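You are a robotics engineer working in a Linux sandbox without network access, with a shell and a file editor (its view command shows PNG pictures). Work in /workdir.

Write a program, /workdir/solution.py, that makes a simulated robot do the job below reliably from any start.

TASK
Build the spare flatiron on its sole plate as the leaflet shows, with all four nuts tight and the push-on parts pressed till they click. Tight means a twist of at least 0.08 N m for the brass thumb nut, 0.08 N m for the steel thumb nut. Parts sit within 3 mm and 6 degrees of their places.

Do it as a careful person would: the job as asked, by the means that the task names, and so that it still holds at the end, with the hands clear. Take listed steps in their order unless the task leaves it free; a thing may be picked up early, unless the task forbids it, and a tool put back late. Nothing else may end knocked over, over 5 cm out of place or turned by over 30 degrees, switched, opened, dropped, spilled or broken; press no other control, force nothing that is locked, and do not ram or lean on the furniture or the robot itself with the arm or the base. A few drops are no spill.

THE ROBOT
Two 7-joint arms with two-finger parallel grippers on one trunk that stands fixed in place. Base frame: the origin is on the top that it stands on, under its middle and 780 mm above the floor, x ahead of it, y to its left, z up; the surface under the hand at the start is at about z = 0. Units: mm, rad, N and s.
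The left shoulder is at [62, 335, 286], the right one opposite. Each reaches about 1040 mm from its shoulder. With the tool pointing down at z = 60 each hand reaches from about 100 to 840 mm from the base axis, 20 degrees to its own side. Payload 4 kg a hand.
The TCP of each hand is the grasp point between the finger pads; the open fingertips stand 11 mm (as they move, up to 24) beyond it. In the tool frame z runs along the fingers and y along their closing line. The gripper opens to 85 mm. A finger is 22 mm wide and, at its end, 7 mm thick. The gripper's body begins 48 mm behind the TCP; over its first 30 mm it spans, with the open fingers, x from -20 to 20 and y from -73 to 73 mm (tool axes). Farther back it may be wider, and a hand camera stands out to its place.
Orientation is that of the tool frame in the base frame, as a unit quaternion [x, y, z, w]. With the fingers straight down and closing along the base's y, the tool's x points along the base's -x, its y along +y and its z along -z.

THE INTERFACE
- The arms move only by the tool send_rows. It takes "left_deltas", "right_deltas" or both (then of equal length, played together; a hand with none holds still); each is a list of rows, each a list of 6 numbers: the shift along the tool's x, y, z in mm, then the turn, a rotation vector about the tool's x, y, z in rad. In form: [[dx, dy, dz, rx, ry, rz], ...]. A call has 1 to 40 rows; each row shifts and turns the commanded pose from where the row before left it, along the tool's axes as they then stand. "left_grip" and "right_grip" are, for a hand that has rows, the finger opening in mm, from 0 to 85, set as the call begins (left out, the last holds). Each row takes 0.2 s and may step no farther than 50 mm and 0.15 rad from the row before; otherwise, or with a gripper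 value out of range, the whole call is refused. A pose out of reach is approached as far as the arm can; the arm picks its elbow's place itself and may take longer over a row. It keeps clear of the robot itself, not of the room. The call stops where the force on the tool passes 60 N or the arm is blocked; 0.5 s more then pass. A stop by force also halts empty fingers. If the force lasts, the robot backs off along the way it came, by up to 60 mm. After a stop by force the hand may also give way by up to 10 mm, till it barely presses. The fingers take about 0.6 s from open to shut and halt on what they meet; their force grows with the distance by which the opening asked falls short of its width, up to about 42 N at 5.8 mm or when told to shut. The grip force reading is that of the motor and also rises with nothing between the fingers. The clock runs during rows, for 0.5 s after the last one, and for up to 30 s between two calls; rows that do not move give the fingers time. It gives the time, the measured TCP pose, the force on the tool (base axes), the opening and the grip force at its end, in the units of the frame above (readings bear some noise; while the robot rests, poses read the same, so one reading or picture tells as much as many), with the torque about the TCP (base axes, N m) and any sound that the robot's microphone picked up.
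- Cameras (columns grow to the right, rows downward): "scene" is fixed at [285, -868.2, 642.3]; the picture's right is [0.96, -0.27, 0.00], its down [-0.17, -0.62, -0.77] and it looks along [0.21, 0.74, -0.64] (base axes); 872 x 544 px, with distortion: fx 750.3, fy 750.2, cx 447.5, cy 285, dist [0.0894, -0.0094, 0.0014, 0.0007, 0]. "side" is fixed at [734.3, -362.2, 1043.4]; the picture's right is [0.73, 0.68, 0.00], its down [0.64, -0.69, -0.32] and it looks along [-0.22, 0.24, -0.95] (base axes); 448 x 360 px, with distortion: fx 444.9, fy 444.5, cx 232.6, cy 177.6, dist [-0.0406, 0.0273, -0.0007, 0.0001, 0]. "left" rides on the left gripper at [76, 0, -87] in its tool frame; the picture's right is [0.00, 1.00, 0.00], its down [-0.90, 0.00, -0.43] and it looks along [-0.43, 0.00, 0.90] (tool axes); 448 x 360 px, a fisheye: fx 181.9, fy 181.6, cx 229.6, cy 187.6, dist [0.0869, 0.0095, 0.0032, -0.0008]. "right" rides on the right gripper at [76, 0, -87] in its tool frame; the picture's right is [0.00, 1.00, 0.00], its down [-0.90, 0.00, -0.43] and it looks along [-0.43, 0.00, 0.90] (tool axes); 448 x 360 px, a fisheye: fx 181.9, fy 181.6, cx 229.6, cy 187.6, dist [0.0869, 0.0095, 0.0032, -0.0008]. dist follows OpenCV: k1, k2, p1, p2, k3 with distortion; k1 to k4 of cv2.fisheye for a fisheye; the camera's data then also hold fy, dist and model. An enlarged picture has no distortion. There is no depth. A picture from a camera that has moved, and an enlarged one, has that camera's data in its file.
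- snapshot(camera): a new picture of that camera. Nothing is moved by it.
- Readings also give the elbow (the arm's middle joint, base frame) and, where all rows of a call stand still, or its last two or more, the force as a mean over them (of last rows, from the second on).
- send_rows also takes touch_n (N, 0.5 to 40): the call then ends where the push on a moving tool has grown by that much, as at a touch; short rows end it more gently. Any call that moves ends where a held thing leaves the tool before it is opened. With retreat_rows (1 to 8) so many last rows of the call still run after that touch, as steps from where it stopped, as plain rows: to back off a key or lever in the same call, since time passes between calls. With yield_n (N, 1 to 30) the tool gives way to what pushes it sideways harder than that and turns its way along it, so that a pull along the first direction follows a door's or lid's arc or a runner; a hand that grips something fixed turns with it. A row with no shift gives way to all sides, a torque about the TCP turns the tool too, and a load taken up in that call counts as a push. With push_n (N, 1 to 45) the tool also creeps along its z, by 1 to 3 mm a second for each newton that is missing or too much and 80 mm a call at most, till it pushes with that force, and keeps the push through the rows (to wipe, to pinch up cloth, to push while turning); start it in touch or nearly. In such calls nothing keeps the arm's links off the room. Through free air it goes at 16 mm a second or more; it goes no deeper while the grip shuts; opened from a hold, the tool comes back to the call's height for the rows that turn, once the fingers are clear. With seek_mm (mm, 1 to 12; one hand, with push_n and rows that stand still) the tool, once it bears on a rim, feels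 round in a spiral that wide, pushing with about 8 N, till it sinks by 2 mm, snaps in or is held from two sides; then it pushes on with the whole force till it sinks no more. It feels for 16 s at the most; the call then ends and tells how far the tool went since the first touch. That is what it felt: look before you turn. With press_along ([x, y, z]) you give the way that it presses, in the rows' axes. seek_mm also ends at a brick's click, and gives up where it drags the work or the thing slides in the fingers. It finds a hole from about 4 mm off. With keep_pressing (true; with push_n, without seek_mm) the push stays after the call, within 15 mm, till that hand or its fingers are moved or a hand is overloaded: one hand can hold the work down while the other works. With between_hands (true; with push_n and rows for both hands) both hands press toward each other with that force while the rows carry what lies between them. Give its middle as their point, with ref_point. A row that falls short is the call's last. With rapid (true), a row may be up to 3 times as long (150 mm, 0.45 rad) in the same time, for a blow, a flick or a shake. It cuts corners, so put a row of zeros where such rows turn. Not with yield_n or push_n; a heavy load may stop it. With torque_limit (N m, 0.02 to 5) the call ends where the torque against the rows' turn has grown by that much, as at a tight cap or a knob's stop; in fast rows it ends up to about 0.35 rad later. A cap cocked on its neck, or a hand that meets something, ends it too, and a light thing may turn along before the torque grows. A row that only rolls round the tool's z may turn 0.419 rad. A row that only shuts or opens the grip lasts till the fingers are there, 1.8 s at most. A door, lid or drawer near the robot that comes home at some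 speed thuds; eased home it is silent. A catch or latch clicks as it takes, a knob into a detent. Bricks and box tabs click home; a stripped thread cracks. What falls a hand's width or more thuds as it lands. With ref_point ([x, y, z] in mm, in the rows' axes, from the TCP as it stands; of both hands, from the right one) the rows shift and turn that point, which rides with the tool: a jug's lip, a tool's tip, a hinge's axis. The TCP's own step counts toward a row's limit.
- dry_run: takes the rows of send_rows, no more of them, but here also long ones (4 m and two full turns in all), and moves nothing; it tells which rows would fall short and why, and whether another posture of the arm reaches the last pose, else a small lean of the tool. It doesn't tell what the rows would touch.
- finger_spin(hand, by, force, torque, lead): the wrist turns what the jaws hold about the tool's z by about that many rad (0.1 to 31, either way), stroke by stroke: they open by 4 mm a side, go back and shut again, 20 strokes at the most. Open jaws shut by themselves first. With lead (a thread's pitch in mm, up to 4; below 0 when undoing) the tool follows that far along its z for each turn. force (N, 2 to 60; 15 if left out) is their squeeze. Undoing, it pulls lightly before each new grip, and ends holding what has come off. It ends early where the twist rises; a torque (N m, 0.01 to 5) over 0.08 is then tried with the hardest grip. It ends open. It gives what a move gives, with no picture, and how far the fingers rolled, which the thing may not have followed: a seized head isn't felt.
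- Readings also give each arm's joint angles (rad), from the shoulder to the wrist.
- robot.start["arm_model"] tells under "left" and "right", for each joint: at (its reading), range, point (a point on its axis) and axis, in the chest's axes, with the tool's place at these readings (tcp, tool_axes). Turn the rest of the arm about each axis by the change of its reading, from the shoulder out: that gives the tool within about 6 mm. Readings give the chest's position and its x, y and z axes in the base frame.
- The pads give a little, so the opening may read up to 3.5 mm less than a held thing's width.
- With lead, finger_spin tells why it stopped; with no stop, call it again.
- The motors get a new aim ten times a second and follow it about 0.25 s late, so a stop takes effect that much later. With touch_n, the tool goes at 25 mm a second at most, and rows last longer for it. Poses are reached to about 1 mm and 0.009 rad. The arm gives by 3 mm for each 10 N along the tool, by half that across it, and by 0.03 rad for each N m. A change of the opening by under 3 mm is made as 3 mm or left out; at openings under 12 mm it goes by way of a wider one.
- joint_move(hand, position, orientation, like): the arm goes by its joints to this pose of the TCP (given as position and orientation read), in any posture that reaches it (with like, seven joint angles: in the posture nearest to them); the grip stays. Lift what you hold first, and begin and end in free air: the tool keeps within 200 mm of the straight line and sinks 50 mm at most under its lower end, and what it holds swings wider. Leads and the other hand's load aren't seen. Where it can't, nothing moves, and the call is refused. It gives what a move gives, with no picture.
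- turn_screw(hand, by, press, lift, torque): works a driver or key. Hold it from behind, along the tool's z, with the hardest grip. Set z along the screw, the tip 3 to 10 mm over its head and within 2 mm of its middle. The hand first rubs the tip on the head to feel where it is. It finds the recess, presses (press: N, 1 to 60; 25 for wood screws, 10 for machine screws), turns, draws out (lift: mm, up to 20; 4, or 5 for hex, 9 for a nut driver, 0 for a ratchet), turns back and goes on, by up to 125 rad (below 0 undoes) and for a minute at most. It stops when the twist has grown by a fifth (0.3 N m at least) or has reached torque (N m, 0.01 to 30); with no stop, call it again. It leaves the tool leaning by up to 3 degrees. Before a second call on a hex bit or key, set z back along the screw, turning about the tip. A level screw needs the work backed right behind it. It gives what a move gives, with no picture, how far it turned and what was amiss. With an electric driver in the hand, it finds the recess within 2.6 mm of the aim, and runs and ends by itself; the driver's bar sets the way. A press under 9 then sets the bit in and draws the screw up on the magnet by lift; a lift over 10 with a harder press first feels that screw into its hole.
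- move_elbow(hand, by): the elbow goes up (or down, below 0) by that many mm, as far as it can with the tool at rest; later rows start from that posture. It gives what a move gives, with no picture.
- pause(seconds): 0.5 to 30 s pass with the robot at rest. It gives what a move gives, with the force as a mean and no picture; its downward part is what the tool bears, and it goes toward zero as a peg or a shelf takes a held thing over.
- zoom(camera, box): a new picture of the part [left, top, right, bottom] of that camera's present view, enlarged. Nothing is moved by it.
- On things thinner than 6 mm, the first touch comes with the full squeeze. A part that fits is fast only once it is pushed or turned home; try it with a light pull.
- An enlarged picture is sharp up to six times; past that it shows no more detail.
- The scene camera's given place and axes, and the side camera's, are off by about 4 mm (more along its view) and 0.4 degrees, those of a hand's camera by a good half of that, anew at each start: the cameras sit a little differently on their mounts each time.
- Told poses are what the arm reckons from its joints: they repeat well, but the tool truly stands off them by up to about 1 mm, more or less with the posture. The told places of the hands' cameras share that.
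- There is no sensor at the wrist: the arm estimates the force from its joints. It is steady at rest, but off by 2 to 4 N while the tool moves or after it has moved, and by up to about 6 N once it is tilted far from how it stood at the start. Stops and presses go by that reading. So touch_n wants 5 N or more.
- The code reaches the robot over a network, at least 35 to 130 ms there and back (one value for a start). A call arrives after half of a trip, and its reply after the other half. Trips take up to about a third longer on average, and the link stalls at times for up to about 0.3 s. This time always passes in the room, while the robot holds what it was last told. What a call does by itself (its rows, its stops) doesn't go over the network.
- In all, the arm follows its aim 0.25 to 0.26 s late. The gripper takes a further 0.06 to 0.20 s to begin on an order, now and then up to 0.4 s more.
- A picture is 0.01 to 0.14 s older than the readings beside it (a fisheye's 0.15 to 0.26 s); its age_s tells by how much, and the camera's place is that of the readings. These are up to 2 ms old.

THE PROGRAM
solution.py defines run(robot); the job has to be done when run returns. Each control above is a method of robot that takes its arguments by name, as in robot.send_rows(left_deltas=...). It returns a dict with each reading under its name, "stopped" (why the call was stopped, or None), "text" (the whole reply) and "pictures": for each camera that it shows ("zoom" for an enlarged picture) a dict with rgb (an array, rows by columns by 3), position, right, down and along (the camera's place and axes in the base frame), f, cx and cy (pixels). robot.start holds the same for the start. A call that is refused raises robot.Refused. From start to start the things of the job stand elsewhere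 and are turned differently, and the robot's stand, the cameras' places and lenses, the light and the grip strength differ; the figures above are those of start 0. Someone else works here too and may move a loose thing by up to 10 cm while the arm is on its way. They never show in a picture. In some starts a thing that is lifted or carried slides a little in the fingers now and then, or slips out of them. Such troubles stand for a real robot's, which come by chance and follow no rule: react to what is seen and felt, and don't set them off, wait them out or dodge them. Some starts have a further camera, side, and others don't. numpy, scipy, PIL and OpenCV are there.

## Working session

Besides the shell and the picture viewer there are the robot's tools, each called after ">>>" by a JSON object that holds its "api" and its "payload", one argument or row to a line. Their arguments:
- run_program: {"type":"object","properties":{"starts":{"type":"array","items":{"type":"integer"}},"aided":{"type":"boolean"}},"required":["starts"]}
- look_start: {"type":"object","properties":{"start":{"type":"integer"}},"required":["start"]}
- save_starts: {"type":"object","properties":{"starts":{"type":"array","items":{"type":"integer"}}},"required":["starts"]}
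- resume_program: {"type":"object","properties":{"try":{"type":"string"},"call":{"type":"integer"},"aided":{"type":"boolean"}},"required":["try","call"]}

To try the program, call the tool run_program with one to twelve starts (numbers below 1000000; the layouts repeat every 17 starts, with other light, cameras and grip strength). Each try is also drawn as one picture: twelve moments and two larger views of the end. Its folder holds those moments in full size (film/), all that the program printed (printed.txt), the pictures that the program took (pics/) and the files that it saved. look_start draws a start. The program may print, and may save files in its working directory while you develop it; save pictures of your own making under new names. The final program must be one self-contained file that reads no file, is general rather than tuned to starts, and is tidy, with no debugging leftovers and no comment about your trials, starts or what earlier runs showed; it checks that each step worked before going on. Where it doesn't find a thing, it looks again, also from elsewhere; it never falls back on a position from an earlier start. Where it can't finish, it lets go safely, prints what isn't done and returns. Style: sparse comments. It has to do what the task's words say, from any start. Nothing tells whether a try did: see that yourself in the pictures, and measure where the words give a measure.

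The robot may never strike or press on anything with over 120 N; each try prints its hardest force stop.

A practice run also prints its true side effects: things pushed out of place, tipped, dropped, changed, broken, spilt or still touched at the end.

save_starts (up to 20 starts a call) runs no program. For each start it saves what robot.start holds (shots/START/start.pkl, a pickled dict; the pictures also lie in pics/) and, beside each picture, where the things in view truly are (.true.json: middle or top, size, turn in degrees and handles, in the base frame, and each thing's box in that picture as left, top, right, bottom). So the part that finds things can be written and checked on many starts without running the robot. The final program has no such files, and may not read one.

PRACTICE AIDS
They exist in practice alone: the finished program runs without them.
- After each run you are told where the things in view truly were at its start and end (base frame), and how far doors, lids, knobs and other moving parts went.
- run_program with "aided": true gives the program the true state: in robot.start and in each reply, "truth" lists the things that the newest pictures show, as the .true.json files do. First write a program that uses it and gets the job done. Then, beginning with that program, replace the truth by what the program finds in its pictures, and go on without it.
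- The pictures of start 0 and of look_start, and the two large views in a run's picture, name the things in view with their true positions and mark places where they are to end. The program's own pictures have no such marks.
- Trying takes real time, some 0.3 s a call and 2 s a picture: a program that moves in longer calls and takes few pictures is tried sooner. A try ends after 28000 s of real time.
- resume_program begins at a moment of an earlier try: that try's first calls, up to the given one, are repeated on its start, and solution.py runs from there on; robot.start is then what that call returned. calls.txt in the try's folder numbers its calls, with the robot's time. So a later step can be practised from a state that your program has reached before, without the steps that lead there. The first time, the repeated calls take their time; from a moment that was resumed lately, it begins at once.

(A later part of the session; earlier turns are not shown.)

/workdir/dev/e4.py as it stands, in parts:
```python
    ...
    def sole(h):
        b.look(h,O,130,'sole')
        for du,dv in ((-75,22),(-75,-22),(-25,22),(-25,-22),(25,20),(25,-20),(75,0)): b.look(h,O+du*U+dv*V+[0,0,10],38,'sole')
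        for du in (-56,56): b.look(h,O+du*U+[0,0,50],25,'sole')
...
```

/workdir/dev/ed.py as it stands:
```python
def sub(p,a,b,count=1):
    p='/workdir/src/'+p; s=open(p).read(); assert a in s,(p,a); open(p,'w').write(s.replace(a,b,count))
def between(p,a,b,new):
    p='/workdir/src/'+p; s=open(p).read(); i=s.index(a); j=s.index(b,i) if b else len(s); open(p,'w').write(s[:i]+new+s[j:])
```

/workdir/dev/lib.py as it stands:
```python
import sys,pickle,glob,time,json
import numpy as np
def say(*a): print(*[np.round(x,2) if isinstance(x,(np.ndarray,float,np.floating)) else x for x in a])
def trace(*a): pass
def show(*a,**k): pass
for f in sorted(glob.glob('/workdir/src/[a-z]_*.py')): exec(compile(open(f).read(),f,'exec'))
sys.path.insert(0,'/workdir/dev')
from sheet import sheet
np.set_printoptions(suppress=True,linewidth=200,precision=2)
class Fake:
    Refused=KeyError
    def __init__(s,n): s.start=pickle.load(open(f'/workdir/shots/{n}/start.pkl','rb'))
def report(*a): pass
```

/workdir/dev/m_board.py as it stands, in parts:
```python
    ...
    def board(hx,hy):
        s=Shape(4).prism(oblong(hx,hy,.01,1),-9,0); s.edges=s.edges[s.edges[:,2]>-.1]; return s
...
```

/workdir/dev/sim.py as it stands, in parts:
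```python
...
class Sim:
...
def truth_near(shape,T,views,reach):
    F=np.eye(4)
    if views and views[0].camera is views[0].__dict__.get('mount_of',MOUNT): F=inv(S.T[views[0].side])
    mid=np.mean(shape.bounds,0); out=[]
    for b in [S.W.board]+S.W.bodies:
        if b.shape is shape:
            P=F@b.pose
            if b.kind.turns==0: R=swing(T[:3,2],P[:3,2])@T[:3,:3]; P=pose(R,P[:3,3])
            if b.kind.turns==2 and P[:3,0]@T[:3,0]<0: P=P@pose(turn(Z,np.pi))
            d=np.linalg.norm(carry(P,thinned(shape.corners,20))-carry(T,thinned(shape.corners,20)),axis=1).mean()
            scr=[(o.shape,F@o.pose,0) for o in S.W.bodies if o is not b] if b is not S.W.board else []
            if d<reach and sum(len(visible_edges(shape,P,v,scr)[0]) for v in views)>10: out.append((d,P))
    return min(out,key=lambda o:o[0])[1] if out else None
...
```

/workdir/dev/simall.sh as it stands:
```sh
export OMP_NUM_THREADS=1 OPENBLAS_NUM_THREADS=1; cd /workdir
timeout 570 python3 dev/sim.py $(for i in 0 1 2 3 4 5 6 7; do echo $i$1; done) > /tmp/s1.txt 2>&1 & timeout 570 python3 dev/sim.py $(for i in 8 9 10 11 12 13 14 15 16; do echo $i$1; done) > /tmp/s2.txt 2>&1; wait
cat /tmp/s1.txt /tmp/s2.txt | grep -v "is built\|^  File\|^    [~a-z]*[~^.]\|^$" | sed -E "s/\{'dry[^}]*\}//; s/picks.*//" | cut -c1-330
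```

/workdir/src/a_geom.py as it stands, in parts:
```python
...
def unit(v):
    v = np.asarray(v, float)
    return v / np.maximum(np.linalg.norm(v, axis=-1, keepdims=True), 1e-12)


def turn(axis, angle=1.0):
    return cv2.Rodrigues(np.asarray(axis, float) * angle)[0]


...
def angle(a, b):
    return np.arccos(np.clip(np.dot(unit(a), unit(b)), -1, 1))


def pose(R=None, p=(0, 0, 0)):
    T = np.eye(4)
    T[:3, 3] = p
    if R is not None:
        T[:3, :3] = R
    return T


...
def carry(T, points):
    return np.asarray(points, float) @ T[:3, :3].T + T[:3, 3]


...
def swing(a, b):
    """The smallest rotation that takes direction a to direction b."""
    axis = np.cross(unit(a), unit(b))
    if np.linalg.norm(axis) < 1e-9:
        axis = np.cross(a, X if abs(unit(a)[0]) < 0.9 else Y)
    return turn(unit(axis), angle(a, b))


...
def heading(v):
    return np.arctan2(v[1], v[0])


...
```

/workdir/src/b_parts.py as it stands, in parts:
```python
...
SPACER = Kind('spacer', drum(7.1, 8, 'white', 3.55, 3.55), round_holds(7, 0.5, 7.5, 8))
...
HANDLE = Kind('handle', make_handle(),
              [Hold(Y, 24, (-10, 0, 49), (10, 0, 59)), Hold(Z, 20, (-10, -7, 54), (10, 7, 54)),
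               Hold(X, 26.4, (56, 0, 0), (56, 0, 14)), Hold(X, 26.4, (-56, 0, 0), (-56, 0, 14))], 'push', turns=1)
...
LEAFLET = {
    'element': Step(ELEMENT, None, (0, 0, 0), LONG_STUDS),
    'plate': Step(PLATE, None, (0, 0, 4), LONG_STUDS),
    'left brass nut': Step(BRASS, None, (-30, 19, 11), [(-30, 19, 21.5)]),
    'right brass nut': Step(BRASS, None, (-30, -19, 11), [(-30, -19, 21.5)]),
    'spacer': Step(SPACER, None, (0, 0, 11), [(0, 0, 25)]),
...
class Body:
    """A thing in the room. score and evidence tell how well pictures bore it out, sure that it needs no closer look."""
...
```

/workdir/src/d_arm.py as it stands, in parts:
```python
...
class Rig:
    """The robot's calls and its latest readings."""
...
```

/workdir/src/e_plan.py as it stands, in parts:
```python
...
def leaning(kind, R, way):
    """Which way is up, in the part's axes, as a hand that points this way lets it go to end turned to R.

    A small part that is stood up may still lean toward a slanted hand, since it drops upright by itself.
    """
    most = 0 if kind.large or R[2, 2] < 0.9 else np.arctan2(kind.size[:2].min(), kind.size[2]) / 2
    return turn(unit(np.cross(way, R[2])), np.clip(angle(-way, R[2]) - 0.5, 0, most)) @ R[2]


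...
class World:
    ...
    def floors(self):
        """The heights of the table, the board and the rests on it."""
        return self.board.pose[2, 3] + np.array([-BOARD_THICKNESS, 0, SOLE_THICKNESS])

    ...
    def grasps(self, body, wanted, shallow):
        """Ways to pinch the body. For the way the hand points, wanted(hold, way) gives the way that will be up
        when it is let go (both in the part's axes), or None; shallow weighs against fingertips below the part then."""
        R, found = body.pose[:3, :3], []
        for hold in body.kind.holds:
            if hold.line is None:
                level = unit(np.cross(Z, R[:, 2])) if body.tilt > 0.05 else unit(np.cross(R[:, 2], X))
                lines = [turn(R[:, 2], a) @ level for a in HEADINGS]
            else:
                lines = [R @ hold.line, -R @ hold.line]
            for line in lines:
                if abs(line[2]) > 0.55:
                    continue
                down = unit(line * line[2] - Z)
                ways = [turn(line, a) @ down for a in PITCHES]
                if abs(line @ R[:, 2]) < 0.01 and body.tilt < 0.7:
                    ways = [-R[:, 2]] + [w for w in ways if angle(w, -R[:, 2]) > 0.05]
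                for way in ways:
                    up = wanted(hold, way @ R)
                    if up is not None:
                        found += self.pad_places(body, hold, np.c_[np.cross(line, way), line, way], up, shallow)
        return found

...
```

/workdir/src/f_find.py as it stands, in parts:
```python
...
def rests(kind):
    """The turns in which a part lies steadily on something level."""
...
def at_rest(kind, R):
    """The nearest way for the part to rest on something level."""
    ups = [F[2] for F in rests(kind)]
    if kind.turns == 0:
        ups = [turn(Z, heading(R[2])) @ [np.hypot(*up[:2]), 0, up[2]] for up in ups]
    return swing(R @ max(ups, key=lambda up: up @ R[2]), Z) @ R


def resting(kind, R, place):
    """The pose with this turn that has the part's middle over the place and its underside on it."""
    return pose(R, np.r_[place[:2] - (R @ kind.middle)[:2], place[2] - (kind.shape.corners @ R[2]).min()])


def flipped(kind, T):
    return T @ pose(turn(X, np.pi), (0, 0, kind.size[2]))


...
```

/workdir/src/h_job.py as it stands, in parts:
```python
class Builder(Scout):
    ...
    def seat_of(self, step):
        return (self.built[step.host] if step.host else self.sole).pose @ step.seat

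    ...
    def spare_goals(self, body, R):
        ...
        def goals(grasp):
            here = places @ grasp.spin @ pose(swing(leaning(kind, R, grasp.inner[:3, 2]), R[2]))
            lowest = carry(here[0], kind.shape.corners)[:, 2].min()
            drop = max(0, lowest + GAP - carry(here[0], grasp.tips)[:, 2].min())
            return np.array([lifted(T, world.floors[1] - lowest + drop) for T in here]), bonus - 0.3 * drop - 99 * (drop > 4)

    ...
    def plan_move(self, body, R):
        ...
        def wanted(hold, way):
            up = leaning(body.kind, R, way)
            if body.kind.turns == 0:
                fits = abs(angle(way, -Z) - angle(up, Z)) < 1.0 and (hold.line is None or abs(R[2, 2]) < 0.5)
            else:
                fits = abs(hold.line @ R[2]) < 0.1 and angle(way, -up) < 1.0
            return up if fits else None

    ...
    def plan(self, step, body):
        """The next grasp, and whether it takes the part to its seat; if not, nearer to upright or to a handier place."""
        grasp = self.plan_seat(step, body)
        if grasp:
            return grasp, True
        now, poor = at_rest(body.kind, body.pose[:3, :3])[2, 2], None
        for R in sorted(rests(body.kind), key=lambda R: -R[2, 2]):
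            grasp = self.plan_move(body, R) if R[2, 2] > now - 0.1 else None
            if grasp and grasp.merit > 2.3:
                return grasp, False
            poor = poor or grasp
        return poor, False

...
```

```bash
cd /workdir && cat src/f_find.py
```

```text
# Colours as they show when the board's wood shows as given here, and how far their lightness strays.
PAINTS = {'wood': (0.815, 0.66, 0.485, 0.3), 'red': (0.97, 0.32, 0.35, 0.4), 'brass': (0.69, 0.54, 0.2, 0.5),
          'yellow': (0.87, 0.72, 0.27, 0.4), 'brown': (0.55, 0.39, 0.31, 0.35), 'beige': (0.85, 0.77, 0.59, 0.35),
          'white': (0.95, 0.93, 0.85, 0.3), 'metal': (0.64, 0.62, 0.58, 0.6), 'black': (0.26, 0.255, 0.25, 0.55),
          'green': (0.34, 0.54, 0.33, 0.5), 'blue': (0.3, 0.47, 0.8, 0.45), 'orange': (0.93, 0.5, 0.18, 0.4),
          'grey': (0.52, 0.51, 0.51, 0.35)}
GONE, POSSIBLE, LIKELY = 0.4, 0.47, 0.56


def likeness(tints, colour):
    light, *hue = tint(PAINTS[colour][:3])
    share = np.clip(tints[..., 1:] @ hue / (np.dot(hue, hue) + 1e-6), 0.6, 1.3)
    off = np.square(tints[..., 1:] - share[..., None] * hue).sum(-1) / (0.13 + 0.1 * np.linalg.norm(hue)) ** 2
    return 1 / (1 + off + np.square((tints[..., 0] - light) / PAINTS[colour][3]) / 2)


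def balance(views, board):
    """Gains that bring the board's wood to its known colour."""
    points = carry(board, np.mgrid[-360:361:8, -150:151:8, 0:1].reshape(3, -1).T)
    seen = np.vstack([view.pick(view.rgb, view.project(points))[view.inside(view.project(points))] for view in views])
    return PAINTS['wood'][:3] / np.median(seen[woody(seen[None])[0]], 0)


def woody(rgb):
    hue, saturation, _ = cv2.split(cv2.cvtColor(rgb.astype(np.float32) / 255, cv2.COLOR_RGB2HSV))
    return (hue > 20) & (hue < 55) & (saturation > 0.25) & (saturation < 0.7)


def skin_in_sight(shape, eye):
    skin = shape.skin
    k = np.flatnonzero(np.sum(unit(eye - skin[:, :3]) * skin[:, 3:], 1) > 0.4)
    return k[~shape.blocks(skin[k, :3], eye) & (shape.colours[k] != '')]


def colour_match(shape, T, views, screens=()):
    """How like its colours the shape's skin looks, each point in the view that suits it best."""
    best = np.full(len(shape.skin), np.nan)
    for view in views:
        k = skin_in_sight(shape, carry(inv(T), view.eye))
        k = k[view.shows(carry(T, shape.skin[k, :3]), screens)]
        for colour in set(shape.colours[k]):
            same = k[shape.colours[k] == colour]
            best[same] = np.fmax(best[same], likeness(view.tints(carry(T, shape.skin[same, :3])), colour))
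    return float(np.nanmean(best)) if np.isfinite(best).any() else 0.0


@lru_cache(None)
def rests(kind):
    """The turns in which a part lies steadily on something level."""
    if kind.large and kind is not HANDLE:
        return [np.eye(3)]
    corners = kind.shape.corners - kind.shape.skin[:, :3].mean(0)
    downs = np.unique(ConvexHull(corners).equations[:, :3].round(3), axis=0)
    if kind.turns == 0:
        downs = np.c_[np.hypot(*downs[:, :2].T), 0 * downs[:, 0], downs[:, 2]]
    found = []
    for down in sorted(unit(downs), key=lambda d: (corners @ d).max()):
        R = swing(down, -Z)
        ways = (0, np.pi) if kind.turns == 0 else HEADINGS[::3]
        nearby = unit([(t * np.cos(a), t * np.sin(a), -1) for a in ways for t in (0.15, 0.3)]) @ R
        if (corners @ nearby.T).max(0).min() > (corners @ down).max() and all(angle(R[2], F[2]) > 0.4 for F in found):
            found.append(R)
    return found


def at_rest(kind, R):
    """The nearest way for the part to rest on something level."""
    ups = [F[2] for F in rests(kind)]
    if kind.turns == 0:
        ups = [turn(Z, heading(R[2])) @ [np.hypot(*up[:2]), 0, up[2]] for up in ups]
    return swing(R @ max(ups, key=lambda up: up @ R[2]), Z) @ R


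def resting(kind, R, place):
    """The pose with this turn that has the part's middle over the place and its underside on it."""
    return pose(R, np.r_[place[:2] - (R @ kind.middle)[:2], place[2] - (kind.shape.corners @ R[2]).min()])


def flipped(kind, T):
    return T @ pose(turn(X, np.pi), (0, 0, kind.size[2]))


class Stencil:
    """The level edges and the skin of a resting part as seen from above, round a point well inside its colour."""

    def __init__(self, kind, R, leaning):
        self.R, self.leaning = R, leaning
        shape, eye = kind.shape, kind.middle + 1e4 * R[2]
        k = shape.contour(eye)
        edges = shape.edges[k[np.abs(shape.edges[k, 3:6] @ R[2]) < 0.5]]
        points = edges[:, :3] @ R.T
        chosen = well_spread(points[:, :2], 36)
        k = skin_in_sight(shape, eye)
        self.colour = max(set(shape.colours[k]), key=list(shape.colours[k]).count)
        skin = shape.skin[k[shape.colours[k] == self.colour], :3] @ R.T
        inner = np.linalg.norm(skin[:, None, :2] - points[:, :2], axis=-1).min(1)
        anchor = skin[np.argmax(np.minimum(inner, 8) - 0.05 * np.linalg.norm(skin - skin.mean(0), axis=1))]
        self.origin = np.r_[anchor[:2], (shape.corners @ R[2]).min()]
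        self.height = anchor[2] - self.origin[2]
        self.points, self.skin = points[chosen] - self.origin, thinned(skin, 12) - self.origin
        self.ways = heading((edges[chosen, 3:6] @ R.T).T) + np.pi / 2
        along = np.cos(self.ways - np.angle(np.exp(2j * self.ways).sum()) / 2) ** 2
        self.shares = np.c_[along / along.sum(), (1 - along) / (1 - along).sum()]
        self.span = np.linalg.norm(self.points[:, :2], axis=1).max()
        self.round = kind.turns == 0 and abs(R[2, 2]) > 0.99


@lru_cache(None)
def stencils(kind):
    found = [Stencil(kind, R, False) for R in rests(kind)]
    for flat in found[:3 if kind.turns == 0 else 1]:
        axes = (Y,) if flat.round else (Y, -Y) if kind.turns == 0 else (Y, -Y, X, -X)
        found += [Stencil(kind, turn(axis, min(0.42, 9 / kind.radius)) @ flat.R, True) for axis in axes]
    return found


class Sweep:
    """Edge directions and the least glaring colour that the views show, at each point of a grid over the board."""

    def __init__(self, views, screens, frame, low, high, cell):
        self.frame, self.low, self.cell = frame, np.array(low, float), np.array([cell, cell, 2 * cell])
        xs, ys, zs = (np.arange(a, b, s) for a, b, s in zip(low, high, self.cell))
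        self.plane = np.stack(np.meshgrid(xs, ys, [0.0], indexing='ij'), -1)[:, :, 0]
        size = len(zs), len(xs), len(ys)
        self.edges, count = np.zeros(size + (2,), np.float32), np.zeros(size + (1,), np.uint8)
        self.tints = np.full(size + (3,), 9, np.float16)
        for view in views:
            image = tint(cv2.GaussianBlur(view.rgb * view.gains, (0, 0), cell / view.grain(view.subject) / 2.7))
            for k, z in enumerate(zs):
                i, j = 8 * np.argwhere(view.inside(view.project(carry(frame, self.plane[::8, ::8] + z * Z)))).T
                if len(i) < 4:
                    continue
                box = k, slice(max(0, i.min() - 8), i.max() + 8), slice(max(0, j.min() - 8), j.max() + 8)
                uv = view.project(carry(frame, self.plane[box[1:]] + z * Z))
                tints = view.pick(image, uv)
                seen = view.inside(uv)[..., None] & (view.pick(view.mask(screens, frame[2, 3] + z), uv) == 0)
                gx, gy = (cv2.Sobel(tints, -1, a, b, scale=1 / 8) for a, b in ((0, 1), (1, 0)))
                xx, yy, xy = (cv2.GaussianBlur(g.sum(-1), (0, 0), 0.7) for g in (gx * gx, gy * gy, gx * gy))
                self.edges[box] += seen * np.stack([xx - yy, 2 * xy], -1) / (xx + yy + 0.04 ** 2)[..., None]
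                count[box] += seen
                self.tints[box] = np.where(seen & (tints[..., :1] < self.tints[box][..., :1]), tints, self.tints[box])
        for edges, n in zip(self.edges, count):
            edges /= np.maximum(n, 1.5)

    def floors(self, bodies):
        """For each cell, the layer at which the table or the bodies on it end."""
        floor = np.zeros(self.plane.shape[:2], np.uint8)
        for body in bodies:
            for piece in body.shape.pieces(inv(self.frame) @ body.pose):
                piece = (piece - self.low) / self.cell
                mask = cv2.fillConvexPoly(0 * floor, cv2.convexHull(piece[:, 1::-1].round().astype(np.int32)), 1)
                floor = np.maximum(floor, mask * np.uint8(np.clip(round(piece[:, 2].max()), 0, 255)))
        return floor

    def heights(self, floor, point, radius):
        """The heights at which a part of this size may rest at the point."""
        middle = (carry(inv(self.frame), point) - self.low)[:2] / self.cell[0]
        low, high = (np.clip(middle + d / self.cell[0], 0, np.subtract(floor.shape, 1)).astype(int) for d in (-radius, radius))
        layers = [int(k) for k, _ in Counter(floor[low[0]:high[0] + 1, low[1]:high[1] + 1].ravel()).most_common(2)]
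        return self.frame[2, 3] + self.low[2] + self.cell[2] * np.unique(layers + [np.mean(layers)])

    def scores(self, stencil, paint, cells, yaw):
        """How well the stencil fits at each cell, by its colour and its edges in their weaker direction."""
        strides = np.array([paint.shape[2], 1, paint[0].size])
        edge, skin = (cells[:, None] + np.round(p @ turn(Z, -yaw) / self.cell).astype(int) @ strides
                      for p in (stencil.points, stencil.skin))
        ways = np.c_[np.cos(2 * (stencil.ways + yaw)), np.sin(2 * (stencil.ways + yaw))]
        ways = (ways[..., None] * stencil.shares[:, None]).reshape(-1, 2).astype(np.float32)
        outline = self.edges.reshape(-1, 2).take(edge, 0, mode='clip').reshape(len(cells), -1) @ ways
        return outline.min(1) * (0.2 + paint.take(skin, mode='clip').mean(1))

    def hopeful(self, stencil, paint, floor, allowed):
        """The cells in which the stencil could rest and where its colour and edges of several directions show."""
        window = (2 * int(0.7 * stencil.span / self.cell[0]) + 1,) * 2
        low, high = (grow(floor, np.ones(window)) for grow in (cv2.erode, cv2.dilate))
        cells, hopes = [], []
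        for k in range(min(high.max() + 1, len(paint))):
            free = (k >= low) & (k <= low + 1) & (high > low + 1) if stencil.leaning else (k == floor) | (k == high)
            top = min(k + int(round(stencil.height / self.cell[2])), len(paint) - 1)
            edges = self.edges[top]
            busy = cv2.blur(np.hypot(*edges.T).T, window) - np.hypot(*cv2.blur(edges, window).T).T
            hope = paint[top] * busy * (free & allowed)
            cells.append(np.flatnonzero(hope > 0.01) + k * floor.size)
            hopes.append(hope[hope > 0.01])
        most = 6000 if stencil.leaning else 100000 if stencil.round else 20000
        return np.concatenate(cells)[np.argsort(-np.concatenate(hopes))[:most]]

    def find(self, kind, floor, allowed):
        """The likeliest poses of such a part, resting on the floor or leaning on its steps."""
        found, colour, paint = [], None, np.zeros(self.tints.shape[:3], np.float32)
        for stencil in stencils(kind):
            if stencil.colour != colour:
                colour = stencil.colour
                for layer, tints in zip(paint, self.tints):
                    layer[:] = likeness(tints.astype(np.float32), colour)
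            n = 1 if stencil.round else int(np.pi * stencil.span / self.cell[0] / 1.2)
            cells = self.hopeful(stencil, paint, floor, allowed)
            if not len(cells):
                continue
            scores = np.block([[self.scores(stencil, paint, some, a * 2 * np.pi / n)
                                for some in np.array_split(cells, len(cells) // 10000 + 1)] for a in range(n)])
            places = np.transpose(np.unravel_index(cells, paint.shape))[:, [1, 2, 0]] * self.cell + self.low
            for _ in range(6):
                a, k = np.unravel_index(scores.argmax(), scores.shape)
                T = self.frame @ pose(turn(Z, a * 2 * np.pi / n), places[k]) @ pose(stencil.R, -stencil.origin)
                found.append((scores[a, k], T))
                scores[:, np.linalg.norm(places[:, :2] - places[k, :2], axis=1) < stencil.span] = -1
        poses = []
        for score, T in sorted(found, key=lambda f: -f[0]):
            twins = sum(np.linalg.norm((carry(T, kind.middle) - carry(F, kind.middle))[:2]) < 0.6 * kind.radius for F in poses)
            if score > 0.15 and twins < 2 + 2 * kind.large:
                poses.append(T)
        return poses[:8 if kind.large else 22]


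def overlap(a, b):
    """The share of either body that lies inside the other."""
    if np.linalg.norm(a.middle - b.middle) > a.kind.radius + b.kind.radius:
        return 0.0
    shares = []
    for p, q in ((a, b), (b, a)):
        skin = thinned(p.shape.skin, 200)
        shares.append(np.mean(q.shape.distance(carry(inv(q.pose) @ p.pose, skin[:, :3] - 1.5 * skin[:, 3:])) < 0))
    return max(shares)


def judged(kind, T, views, screens):
    """The body at this pose, rated by its edges in their weakest direction, the contrast across them and its colours."""
    body, rows = Body(kind, T), [np.zeros((0, 6))]
    for view in views:
        points, normals, _, weight, worth = edge_gaps(kind.shape, T, [view], 0.8, screens)
        if len(points):
            step = np.square(view.tints(points + 1.2 * normals) - view.tints(points - 1.2 * normals)).sum(1)
            rows.append(np.c_[normals, weight, worth, step / (step + 0.15 ** 2)])
    normals, (weight, worth, contrast) = np.vstack(rows)[:, :3], np.vstack(rows)[:, 3:].T
    if len(worth) > 10:
        whole, borne = ((normals.T * w) @ normals + 0.02 * w.sum() * np.eye(3) for w in (worth, worth * weight))
        weakest = np.linalg.eigvals(np.linalg.solve(whole, borne)).real.min()
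        colour, lean = colour_match(kind.shape, T, views, screens), angle(at_rest(kind, T[:3, :3])[2], T[2, :3])
        sunk = -min(shape.distance(carry(inv(F) @ T, thinned(kind.shape.corners, 80))).min() for shape, F, _ in screens)
        body.score = 0.4 * weakest + 0.25 * colour + 0.35 * np.average(contrast, weights=worth) - 0.1 * min(lean, 0.4) - 0.03 * np.clip(sunk - 1.2, 0, 5)
        body.evidence = body.score + 0.3 * worth @ weight / worth.sum() + 0.06 * np.log(worth.sum() / len(views))
    return body


def showing(views, point, border):
    return [view for view in views if view.inside(view.project(point), border / view.grain(point))]


def upside_down(body, views):
    """Whether the socket shows at the other end than the pose has it; None if no view shows an end."""
    kind, votes = body.kind, []
    rim = Shape(0.3).mark(circle(kind.socket), 0, side=-1)
    for view in views:
        facing = unit(view.eye - body.middle) @ body.pose[:3, 2]
        T = flipped(kind, body.pose) if facing > 0 else body.pose
        if abs(facing) > 0.45 and view.shows(carry(T, rim.edges[:, :3])).mean() > 0.7:
            T = fit(kind.shape, T, [view], (1.5, 1, 0.7, 0.5), [1, 1, 1, 0.01, 0.01, 0.01])
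            votes.append(facing * (support(rim, T, [view]) - 0.35))
            say('  end', kind.name, facing, support(rim, T, [view]))  #dev
    return sum(votes) > 0 if votes else None


def refined(body, views, screens, floors, reach):
    """The pose that fits the pictures: resting level on one of the floors, unless they show the part leaning."""
    kind, lean = body.kind, min(0.2, 4 / body.kind.radius)
    reaches = [r for r in (6, 4.5, 3, 2, 1.5, 1, 0.7) if r <= reach]
    free = fit(kind.shape, body.pose, views, reaches, [3, 3, 2, lean, lean, 0.2], screens=screens)
    best = support(kind.shape, free, views, screens) - 0.06, free
    for T in (free, body.pose):
        R, middle = at_rest(kind, T[:3, :3]), carry(T, kind.middle)
        T = min((resting(kind, R, np.r_[middle[:2], z]) for z in floors), key=lambda L: abs(carry(L, kind.middle) - middle)[2])
        T = fit(kind.shape, T, views, reaches[-5:] + [0.5], [3, 3, 0.5, 1e-4, 1e-4, 0.2], screens=screens)
        best = max(best, (support(kind.shape, T, views, screens), T), key=lambda b: b[0])
    T = best[1]
    if kind.turns:
        return T
    R = swing(body.pose[:3, 2], T[:3, 2]) @ body.pose[:3, :3]
    return pose(R, carry(T, kind.middle) - R @ kind.middle)


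def turned_over(kind, place, views, heights):
    """The few poses, of all in which such a part can rest near the place, whose edges best meet the pictures'."""
    step, span = 0.9 + kind.radius / 25, 4 + 0.45 * kind.radius
    shifts = np.array([(x, y, z - heights[0]) for x in np.arange(-span, span, step) for y in np.arange(-span, span, step)
                       for z in heights if np.hypot(x, y) < span])
    slides, found = [(view.project(place + shifts) - view.project(place))[:, None] for view in views], []
    for stencil in [s for s in stencils(kind) if len(heights) > 1 or not s.leaning]:
        n = 1 if stencil.round else int(8 + 1.3 * kind.radius)
        for yaw in np.arange(n) * 2 * np.pi / n:
            T, score = resting(kind, turn(Z, yaw) @ stencil.R, np.r_[place[:2], heights[0]]), np.zeros(len(shifts))
            for view, slide in zip(views, slides):
                e = kind.shape.edges[kind.shape.contour(carry(inv(T), view.eye), 70)]
                points = carry(T, e[:, :3])
                score += view.agreement(points, e[:, 3:6] @ T[:3, :3].T, view.project(points) + slide, 0.45 * step).mean(1)
            found.append((score.max(), moved(T, shifts[score.argmax()])))
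    return [T for _, T in sorted(found, key=lambda f: -f[0])[:6 + len(heights)]]


def slid(body, views):
    """Of the poses to which the body could have slid, the one whose edges best meet the pictures'."""
    shifts, found = np.mgrid[-99:100:3, -99:100:3, 0:1].reshape(3, -1).T, []
    for yaw in np.linspace(-0.5, 0.5, 31):
        T, score = moved(body.pose, w=yaw * Z), np.zeros(len(shifts))
        for view in views:
            points, tangents, _ = visible_edges(body.shape, T, view, most=70)
            if len(points):
                uv = view.project(points + shifts[:, None])
                score += np.mean(view.agreement(points, tangents, uv, 1.4) * view.inside(uv), 1)
        found.append((score.max(), moved(T, shifts[score.argmax()])))
    return max(found, key=lambda f: f[0])[1]


def candidates(kind, poses, focus, views, screens, heights, most):
    """The best fits of such a part at the focus and at the likeliest places among these poses."""
    lean, found, places = min(0.2, 4 / kind.radius), [], []

    def tried(T):
        near, reaches = showing(views, carry(T, kind.middle), -kind.radius / 2), (6,) * kind.large + (3, 3, 2, 1.5, 1, 1)
        return judged(kind, fit(kind.shape, T, near, reaches, [3, 3, 2, lean, lean, 0.2], screens=screens), near, screens)

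    rough = sorted(map(tried, poses), key=lambda b: -b.score)
    for place in focus + [b.middle for b in rough if b.score > 0.4]:
        if len(places) < most + len(focus) and all(np.linalg.norm(place - p) > 0.6 * kind.radius for p in places):
            places.append(place)
            rivals = [b for b in rough if np.linalg.norm(b.middle - place) < 0.6 * kind.radius]
            if kind.large:
                poses = [b.pose @ pose(turn(Z, np.pi)) for b in rivals[:1]]
            else:
                poses = turned_over(kind, place, showing(views, place, 0)[:3], heights(place, kind.radius))
            found.append(max(rivals + [tried(T) for T in poses], key=lambda b: b.evidence))
    return found


def search(views, world, kinds, region, hints=(), focus=(), bar=LIKELY):
    """Finds parts of these kinds in a region of the board's frame; gives them and the runners-up.

    With a focus, the first kind is the one expected there.
    """
    board, found, leads, local = world.board, [], [], len(views) <= 2
    for large, cell, height in ((True, 3, 90), (False, 1.5, 45)):
        others, options = [board] + world.bodies + found, []
        wanted = [kind for kind in kinds if kind.large == large and not (large and focus)]
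        if not wanted:
            continue
        height += local * max(carry(inv(board.pose) @ b.pose, b.shape.corners)[:, 2].max() for b in others)
        screens = [(b.shape, b.pose, -1) for b in others]
        sweep = Sweep(views, screens, board.pose, (*region[0], -BOARD_THICKNESS), (*region[1], height), cell)
        floor, allowed = sweep.floors(others), local or large or sweep.floors(others[1:]) == 0
        most = 1 if focus else 2 if large else 4 if local else 7
        for kind in wanted:
            poses = sweep.find(kind, floor, allowed) + [b.pose for b in hints if b.kind is kind]
            options += candidates(kind, poses, list(focus), views, screens, partial(sweep.heights, floor), most)
        search.options = getattr(search, 'options', []) + options  #dev
        for body in sorted(options, key=lambda b: (b.score < bar, -b.evidence - 0.05 * len(focus) * (b.kind is kinds[0]))):
            clashes = [b for b in world.bodies + found + leads if overlap(body, b) > 0.1]
            if body.score < POSSIBLE or any(b in others or b.kind is body.kind for b in clashes):
                continue
            if body.score < bar or any(b in clashes or large and b.kind is body.kind for b in found):
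                leads.append(body)
            else:
                body.pose = refined(body, showing(views, body.middle, -body.kind.radius / 2), screens, world.floors, 2)
                found.append(body)
    return found, leads


def find_board(views):
    """The board's rough pose: the oblong of wood that has the sole plate in its place."""
    cell, half, corner = 4, 108, np.array([-400, -1000, BOARD_THICKNESS])
    grid = corner + cell * np.stack(np.mgrid[:450, :500, :1], -1)[:, :, 0]
    votes, count = np.zeros(grid.shape[:2], np.float32), 0
    for view in views:
        uv = view.project(grid)
        seen = view.inside(uv) & ((grid - view.eye) @ view.camera[:3, 2] > 0)
        votes += seen * (2 * woody(view.pick(view.rgb, uv)) - 1)
        count += seen
    votes /= np.maximum(count, 1)
    best = -np.inf, None
    for yaw in rad(np.arange(0, 360, 1.5)):
        R, pattern = turn(Z, yaw), np.zeros((2 * half + 1,) * 2, np.float32)
        for line, weight in ((oblong(*BOARD_HALF + 20, 1), -1), (oblong(*BOARD_HALF, 1), 1), (SOLE_LINE + SOLE_PLACE[:2, 3], -3)):
            cv2.fillConvexPoly(pattern, (line @ R[1::-1, :2].T / cell + half).round().astype(np.int32), weight)
        _, score, _, (j, i) = cv2.minMaxLoc(cv2.matchTemplate(votes, pattern, cv2.TM_CCORR))
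        best = max(best, (score / np.prod(2 * BOARD_HALF / cell), pose(R, grid[i + half, j + half])), key=lambda b: b[0])
    say('board', best[0], best[1][:3, 3], np.degrees(heading(best[1][:3, 0])))  #dev
    return best[1] if best[0] > 0.15 else None
```

```bash
cd /workdir && export OMP_NUM_THREADS=1 OPENBLAS_NUM_THREADS=1; pkill -f dev/sim.py; cat > dev/t_rests.py <<'E'
exec(open('/workdir/dev/sim.py').read())
R=Sim(0,0,0); rig=Rig(R); B=Builder(rig); W=B.world; W.board.pose=R.W.board.pose; B.sole.pose=R.sole.pose; B.jig.pose=W.board.pose
rng=np.random.default_rng(1); only=sys.argv[1:]
done=set()
for name,st in LEAFLET.items():
    k=st.kind
    host=Body(k,B.seat_of(st)) 
    if not k.large or k is HANDLE:
      if k not in done and (not only or name in only):
        done.add(k)
        for F in rests(k):
          outs=[]
          for trial in range(2):
            b=Body(k,resting(k,turn(Z,rng.uniform(0,7))@F,carry(W.board.pose,(rng.uniform(-100,100),-90,0))))
            W.bodies=B.fixed+[b]; out=''
            for n in range(5):
                g,direct=B.plan(st,b)
                if g is None: out+=' NONE'; break
                out+=f" w{g.hold.width:.0f}/{np.degrees(angle(g.pose[:3,2],-Z)):.0f}/m{g.merit:.1f}"
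                if direct: out+='*'; break
                b.pose=resting(k,at_rest(k,g.goal[:3,:3]),np.r_[carry(g.goal,k.middle)[:2],W.floors[1]]); out+=f"->{np.degrees(b.tilt):.0f}"
            outs.append(out)
          print(name,F[2].round(1),' |'.join(outs),flush=True)
    B.built[name]=host; B.iron.append(host)
E
time python3 dev/t_rests.py
```

```text
left brass nut [-0.  0. -1.]  NONE | NONE
left brass nut [0. 0. 1.]  w16/0/m4.9* | w16/0/m4.9*
left brass nut [-1.  0.  0.]  w16/12/m4.4->0 w16/0/m4.9* | w16/12/m4.4->0 w16/0/m4.9*
spacer [-0.  0. -1.]  NONE | NONE
spacer [0. 0. 1.]  w14/0/m3.8* | w14/0/m3.8*
spacer [-1.  0.  0.]  w14/12/m3.2->0 w14/0/m3.8* | w14/12/m3.2->0 w14/0/m3.8*
thermostat [0. 0. 1.]  w18/0/m6.3* | w18/0/m6.3*
thermostat [-0.4  0.  -0.9]  w38/21/m4.7->127 w38/51/m4.0->0 w18/0/m6.3* | w38/21/m4.7->127 w38/51/m4.0->0 w18/0/m6.3*
thermostat [ 0.   0.8 -0.6]  w38/51/m4.0->0 w18/0/m6.3* | w38/0/m7.2->127 w38/56/m4.2->0 w18/0/m6.3*
thermostat [-0.  -0.8 -0.6]  w38/51/m5.6->127 w38/0/m7.2->127 w38/56/m4.2->0 w18/0/m6.3* | w38/56/m4.2->0 w18/0/m6.3*
spindle [-1.  0.  0.]  w12/12/m5.0* | w12/12/m5.0*
spindle [0. 0. 1.]  w12/0/m7.2* | w12/0/m7.2*
block [0. 0. 1.]  w42/0/m7.1* | w42/0/m7.1*
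block [1. 0. 0.]  w42/23/m6.2->0 w42/0/m7.1* | w42/23/m6.2->0 w42/0/m7.1*
block [-1.  0.  0.]  w42/0/m7.3->90 w42/23/m6.2->0 w42/0/m7.1* | w42/23/m6.2->0 w42/0/m7.1*
block [ 0.7  0.  -0.7]  w42/0/m6.8->90 w42/23/m6.2->0 w42/0/m7.1* | w42/0/m6.8->90 w42/23/m6.2->0 w42/0/m7.1*
block [-0.7  0.  -0.7]  w42/0/m6.8->90 w42/23/m6.2->0 w42/0/m7.1* | w42/0/m6.8->90 w42/23/m6.2->0 w42/0/m7.1*
block [-0.   0.3 -0.9]  w42/58/m3.6->90 w42/23/m6.2->0 w42/0/m7.1* | w42/58/m3.6->90 w42/23/m6.2->0 w42/0/m7.1*
block [ 0.  -0.3 -0.9]  w16/56/m7.3->90 w16/23/m7.3->0 w42/0/m7.1* | w42/53/m3.9->90 w42/23/m6.2->0 w42/0/m7.1*
block [0. 1. 0.]  w16/23/m7.3->0 w42/0/m7.1* | w16/23/m7.3->0 w42/0/m7.1*
block [ 0. -1.  0.]  w16/23/m7.3->0 w42/0/m7.1* | w16/23/m7.3->0 w42/0/m7.1*
fuse [-0.  0. -1.]  NONE | NONE
fuse [-1.  0.  0.]  w12/33/m2.7->0 w12/0/m6.2* | w12/45/m3.1->0 w12/0/m6.2*
fuse [0. 0. 1.]  w12/0/m6.2* | w12/0/m6.2*
front steel nut [-0.  0. -1.]  NONE | NONE
front steel nut [0. 0. 1.]  w17/0/m5.7* | w17/0/m5.7*
front steel nut [-1.  0.  0.]  w17/12/m5.5->0 w17/0/m5.7* | w17/12/m5.5->0 w17/0/m5.7*
knob [0. 0. 1.]  w36/0/m5.7* | w36/0/m5.7*
knob [-0.  0. -1.]  NONE | NONE
knob [-1.  0.  0.]  w36/23/m4.5* | w36/23/m4.5*
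handle [ 0.  1. -0.]  w26/39/m4.4->0 w24/0/m7.3* | w26/39/m4.4->0 w24/0/m7.3*
handle [ 0. -1. -0.]  w26/39/m4.4->0 w24/0/m7.3* | w26/39/m4.4->0 w24/0/m7.3*
handle [-0.  0. -1.]  w26/33/m6.9->91 w26/39/m4.4->0 w24/0/m7.3* | w26/39/m7.0->91 w26/39/m4.4->0 w24/0/m7.3*
handle [0. 0. 1.]  w24/0/m7.3* | w24/0/m7.3*
bulb [-1.  0.  0.]  w12/0/m4.5* | w12/0/m4.5*
bulb [0. 0. 1.]  w12/0/m5.9* | w12/0/m5.9*
sleeve [-1.   0.  -0.1]  w16/12/m4.3* | w16/12/m4.3*
sleeve [0. 0. 1.]  w16/0/m6.6* | w16/0/m6.6*
sleeve [-0.  0. -1.]  NONE | NONE
cap [-1.  0.  0.]  w19/0/m7.0* | w19/0/m7.0*
cap [0. 0. 1.]  w19/0/m7.2* | w19/0/m7.2*
cap [-0.  0. -1.]  NONE | NONE
real	1m43.264s
user	1m34.340s
sys	0m8.262s
```

```bash
cd /workdir && export OMP_NUM_THREADS=1 OPENBLAS_NUM_THREADS=1; python3 - <<'E'
exec(open('dev/ed.py').read())
sub('e_plan.py',"level = unit(np.cross(Z, R[:, 2])) if body.tilt > 0.05 else unit(np.cross(R[:, 2], X))","level = unit(np.cross(Z, R[:, 2]) if abs(R[2, 2]) < 0.999 else np.cross(R[:, 2], X))")
s=open('dev/sim.py').read()
s=s.replace("            if b.kind.turns==0: R=swing","            if b.kind is SPACER and P[:3,2]@T[:3,2]<0: b.pose=flipped(SPACER,b.pose); P=F@b.pose\n            if b.kind.turns==0: R=swing")
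open('dev/sim.py','w').write(s)
E
(python3 dev/t_rests.py 'left brass nut' fuse cap > /tmp/r1.txt & python3 dev/t_rests.py 'front steel nut' knob sleeve > /tmp/r2.txt; wait); cat /tmp/r1.txt /tmp/r2.txt
```

```text
left brass nut [-0.  0. -1.]  w16/0/m4.9->180 w16/0/m4.9->180 w16/0/m4.9->180 w16/0/m5.2->180 w16/0/m4.9->180 | w16/0/m4.9->180 w16/0/m4.9->180 w16/0/m5.2->180 w16/0/m4.9->180 w16/0/m4.9->180
left brass nut [0. 0. 1.]  w16/0/m4.9* | w16/0/m4.9*
left brass nut [-1.  0.  0.]  w16/12/m4.4->0 w16/0/m4.9* | w16/12/m4.4->0 w16/0/m4.9*
fuse [-0.  0. -1.]  w12/33/m2.6->90 w12/23/m2.7->0 w12/0/m6.2* | w12/33/m2.6->90 w12/23/m2.7->0 w12/0/m6.2*
fuse [-1.  0.  0.]  w12/23/m2.7->0 w12/0/m6.2* | w12/33/m2.7->0 w12/0/m6.2*
fuse [0. 0. 1.]  w12/0/m6.2* | w12/0/m6.2*
cap [-1.  0.  0.]  w19/12/m7.0* | w19/0/m7.0*
cap [0. 0. 1.]  w19/0/m7.2* | w19/0/m7.2*
cap [-0.  0. -1.]  w19/39/m7.1->90 w19/0/m7.0* | w19/39/m7.1->90 w19/0/m7.0*
front steel nut [-0.  0. -1.]  w17/33/m3.0->90 w17/12/m5.5->0 w17/0/m5.7* | w17/56/m3.3->90 w17/12/m5.5->0 w17/0/m5.7*
front steel nut [0. 0. 1.]  w17/0/m5.7* | w17/0/m5.7*
front steel nut [-1.  0.  0.]  w17/12/m5.5->0 w17/0/m5.7* | w17/12/m5.5->0 w17/0/m5.7*
knob [0. 0. 1.]  w36/0/m5.7* | w36/0/m5.7*
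knob [-0.  0. -1.]  w36/39/m4.3->90 w36/23/m4.5* | w36/39/m4.3->90 w36/23/m4.5*
knob [-1.  0.  0.]  w36/23/m4.5* | w36/23/m4.5*
sleeve [-1.   0.  -0.1]  w16/12/m4.3* | w16/12/m4.3*
sleeve [0. 0. 1.]  w16/0/m6.6* | w16/0/m6.6*
sleeve [-0.  0. -1.]  w16/33/m6.4->96 w16/12/m4.3* | w16/33/m6.4->96 w16/12/m4.3*
```

```bash
cd /workdir && export OMP_NUM_THREADS=1 OPENBLAS_NUM_THREADS=1; python3 - <<'E'
exec(open('dev/ed.py').read())
sub('e_plan.py','''    A small part that is stood up may still lean toward a slanted hand, since it drops upright by itself.
    """
    most = 0 if kind.large or R[2, 2] < 0.9 else np.arctan2(kind.size[:2].min(), kind.size[2]) / 2
''','''    A small part that is stood up, or a nut that is laid down, may still lean toward a slanted hand: it drops level by itself.
    """
    most = np.arctan2(kind.size[:2].min(), kind.size[2]) / 2
    most = most * (not kind.large) if R[2, 2] > 0.9 else (np.pi / 4 - most) * (kind.fit == 'screw' and R[2, 2] > -0.5)
''')
sub('h_job.py','''            if grasp and grasp.merit > 2.3:
''','''            if grasp and grasp.merit > 2.3 and not (poor and body.handled and R[2, 2] < now + 0.1):
''')
s=open('dev/t_rests.py').read().replace("if direct: out+='*'; break","if direct: out+='*'; break\n                b.handled=True")
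open('dev/t_rests.py','w').write(s)
E
(python3 dev/t_rests.py 'left brass nut' thermostat > /tmp/r1.txt & python3 dev/t_rests.py 'front steel nut' block > /tmp/r2.txt; wait); cat /tmp/r1.txt /tmp/r2.txt
```

```text
left brass nut [-0.  0. -1.]  w16/0/m4.9->180 w16/51/m3.5->90 w16/12/m4.4->0 w16/0/m4.9* | w16/0/m4.9->180 w16/56/m3.4->90 w16/12/m4.4->0 w16/0/m4.9*
left brass nut [0. 0. 1.]  w16/0/m4.9* | w16/0/m4.9*
left brass nut [-1.  0.  0.]  w16/12/m4.4->0 w16/0/m4.9* | w16/12/m4.4->0 w16/0/m4.9*
thermostat [0. 0. 1.]  w18/0/m6.3* | w18/0/m6.3*
thermostat [-0.4  0.  -0.9]  w38/21/m4.7->127 w38/51/m4.0->0 w18/0/m6.3* | w38/21/m4.7->127 w38/51/m4.0->0 w18/0/m6.3*
thermostat [ 0.   0.8 -0.6]  w38/0/m7.2->127 w38/56/m4.2->0 w18/0/m6.3* | w38/56/m4.2->0 w18/0/m6.3*
thermostat [-0.  -0.8 -0.6]  w38/51/m4.0->0 w18/0/m6.3* | w38/56/m4.2->0 w18/0/m6.3*
block [0. 0. 1.]  w42/0/m7.1* | w42/0/m7.1*
block [1. 0. 0.]  w42/23/m6.2->0 w42/0/m7.1* | w42/23/m6.2->0 w42/0/m7.1*
block [-1.  0.  0.]  w42/23/m6.2->0 w42/0/m7.1* | w42/23/m6.2->0 w42/0/m7.1*
block [ 0.7  0.  -0.7]  w42/0/m6.8->90 w42/23/m6.2->0 w42/0/m7.1* | w42/0/m6.8->90 w42/23/m6.2->0 w42/0/m7.1*
block [-0.7  0.  -0.7]  w42/0/m6.8->90 w42/23/m6.2->0 w42/0/m7.1* | w42/0/m6.8->90 w42/23/m6.2->0 w42/0/m7.1*
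block [-0.   0.3 -0.9]  w42/53/m3.9->90 w42/23/m6.2->0 w42/0/m7.1* | w42/53/m3.9->90 w42/23/m6.2->0 w42/0/m7.1*
block [ 0.  -0.3 -0.9]  w42/53/m3.9->90 w42/23/m6.2->0 w42/0/m7.1* | w16/23/m7.3->90 w16/23/m7.3->0 w42/0/m7.1*
block [0. 1. 0.]  w16/0/m7.3->90 w16/23/m7.3->0 w42/0/m7.1* | w16/23/m7.3->0 w42/0/m7.1*
block [ 0. -1.  0.]  w16/23/m7.3->0 w42/0/m7.1* | w16/0/m7.3->90 w16/23/m7.3->0 w42/0/m7.1*
front steel nut [-0.  0. -1.]  w17/0/m5.7->180 w17/23/m1.7->90 w17/12/m5.5->0 w17/0/m5.7* | w17/0/m5.7->180 w17/23/m3.6->90 w17/12/m5.5->0 w17/0/m5.7*
front steel nut [0. 0. 1.]  w17/0/m5.7* | w17/0/m5.7*
front steel nut [-1.  0.  0.]  w17/12/m5.5->0 w17/0/m5.7* | w17/12/m5.5->0 w17/0/m5.7*
```

```bash
cd /workdir && export OMP_NUM_THREADS=1 OPENBLAS_NUM_THREADS=1; python3 - <<'E'
exec(open('dev/ed.py').read())
sub('h_job.py','''            here = places @ grasp.spin @ pose(swing(leaning(kind, R, grasp.inner[:3, 2]), R[2]))
''','''            here = places @ pose(swing(leaning(kind, R, (grasp.spin @ grasp.inner)[:3, 2]), R[2])) @ grasp.spin
''')
sub('h_job.py','''            up = leaning(body.kind, R, way)
''','''            spin = turn(Z, heading(way) * (body.kind.turns == 0))
            up = spin @ leaning(body.kind, R, way @ spin)
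''')
E
(python3 dev/t_rests.py 'left brass nut' fuse > /tmp/r1.txt & python3 dev/t_rests.py 'front steel nut' spacer > /tmp/r2.txt; wait); cat /tmp/r1.txt /tmp/r2.txt; sed -i 's/timeout 570/timeout 1500/g' dev/simall.sh; (bash dev/simall.sh :1:1 > /tmp/all1.txt 2>&1 &)
```

```text
left brass nut [-0.  0. -1.]  w16/23/m2.5->90 w16/12/m4.4->0 w16/0/m4.9* | w16/23/m2.5->90 w16/12/m4.4->0 w16/0/m4.9*
left brass nut [0. 0. 1.]  w16/0/m4.9* | w16/0/m4.9*
left brass nut [-1.  0.  0.]  w16/12/m4.4->0 w16/0/m4.9* | w16/12/m4.4->0 w16/0/m4.9*
fuse [-0.  0. -1.]  w12/33/m2.6->90 w12/23/m2.7->0 w12/0/m6.2* | w12/33/m2.6->90 w12/23/m2.7->0 w12/0/m6.2*
fuse [-1.  0.  0.]  w12/23/m2.7->0 w12/0/m6.2* | w12/33/m2.7->0 w12/0/m6.2*
fuse [0. 0. 1.]  w12/0/m6.2* | w12/0/m6.2*
spacer [-0.  0. -1.]  w14/0/m3.8->180 w14/0/m3.8->180 w14/0/m3.8->180 w14/0/m4.0->180 w14/0/m3.8->180 | w14/0/m3.8->180 w14/0/m3.8->180 w14/0/m3.8->180 w14/0/m3.8->180 w14/0/m3.8->180
spacer [0. 0. 1.]  w14/0/m3.8* | w14/0/m3.8*
spacer [-1.  0.  0.]  w14/12/m3.2->0 w14/0/m3.8* | w14/12/m3.2->0 w14/0/m3.8*
front steel nut [-0.  0. -1.]  w17/23/m3.6->90 w17/12/m5.5->0 w17/0/m5.7* | w17/23/m3.6->90 w17/12/m5.5->0 w17/0/m5.7*
front steel nut [0. 0. 1.]  w17/0/m5.7* | w17/0/m5.7*
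front steel nut [-1.  0.  0.]  w17/12/m5.5->0 w17/0/m5.7* | w17/12/m5.5->0 w17/0/m5.7*
```

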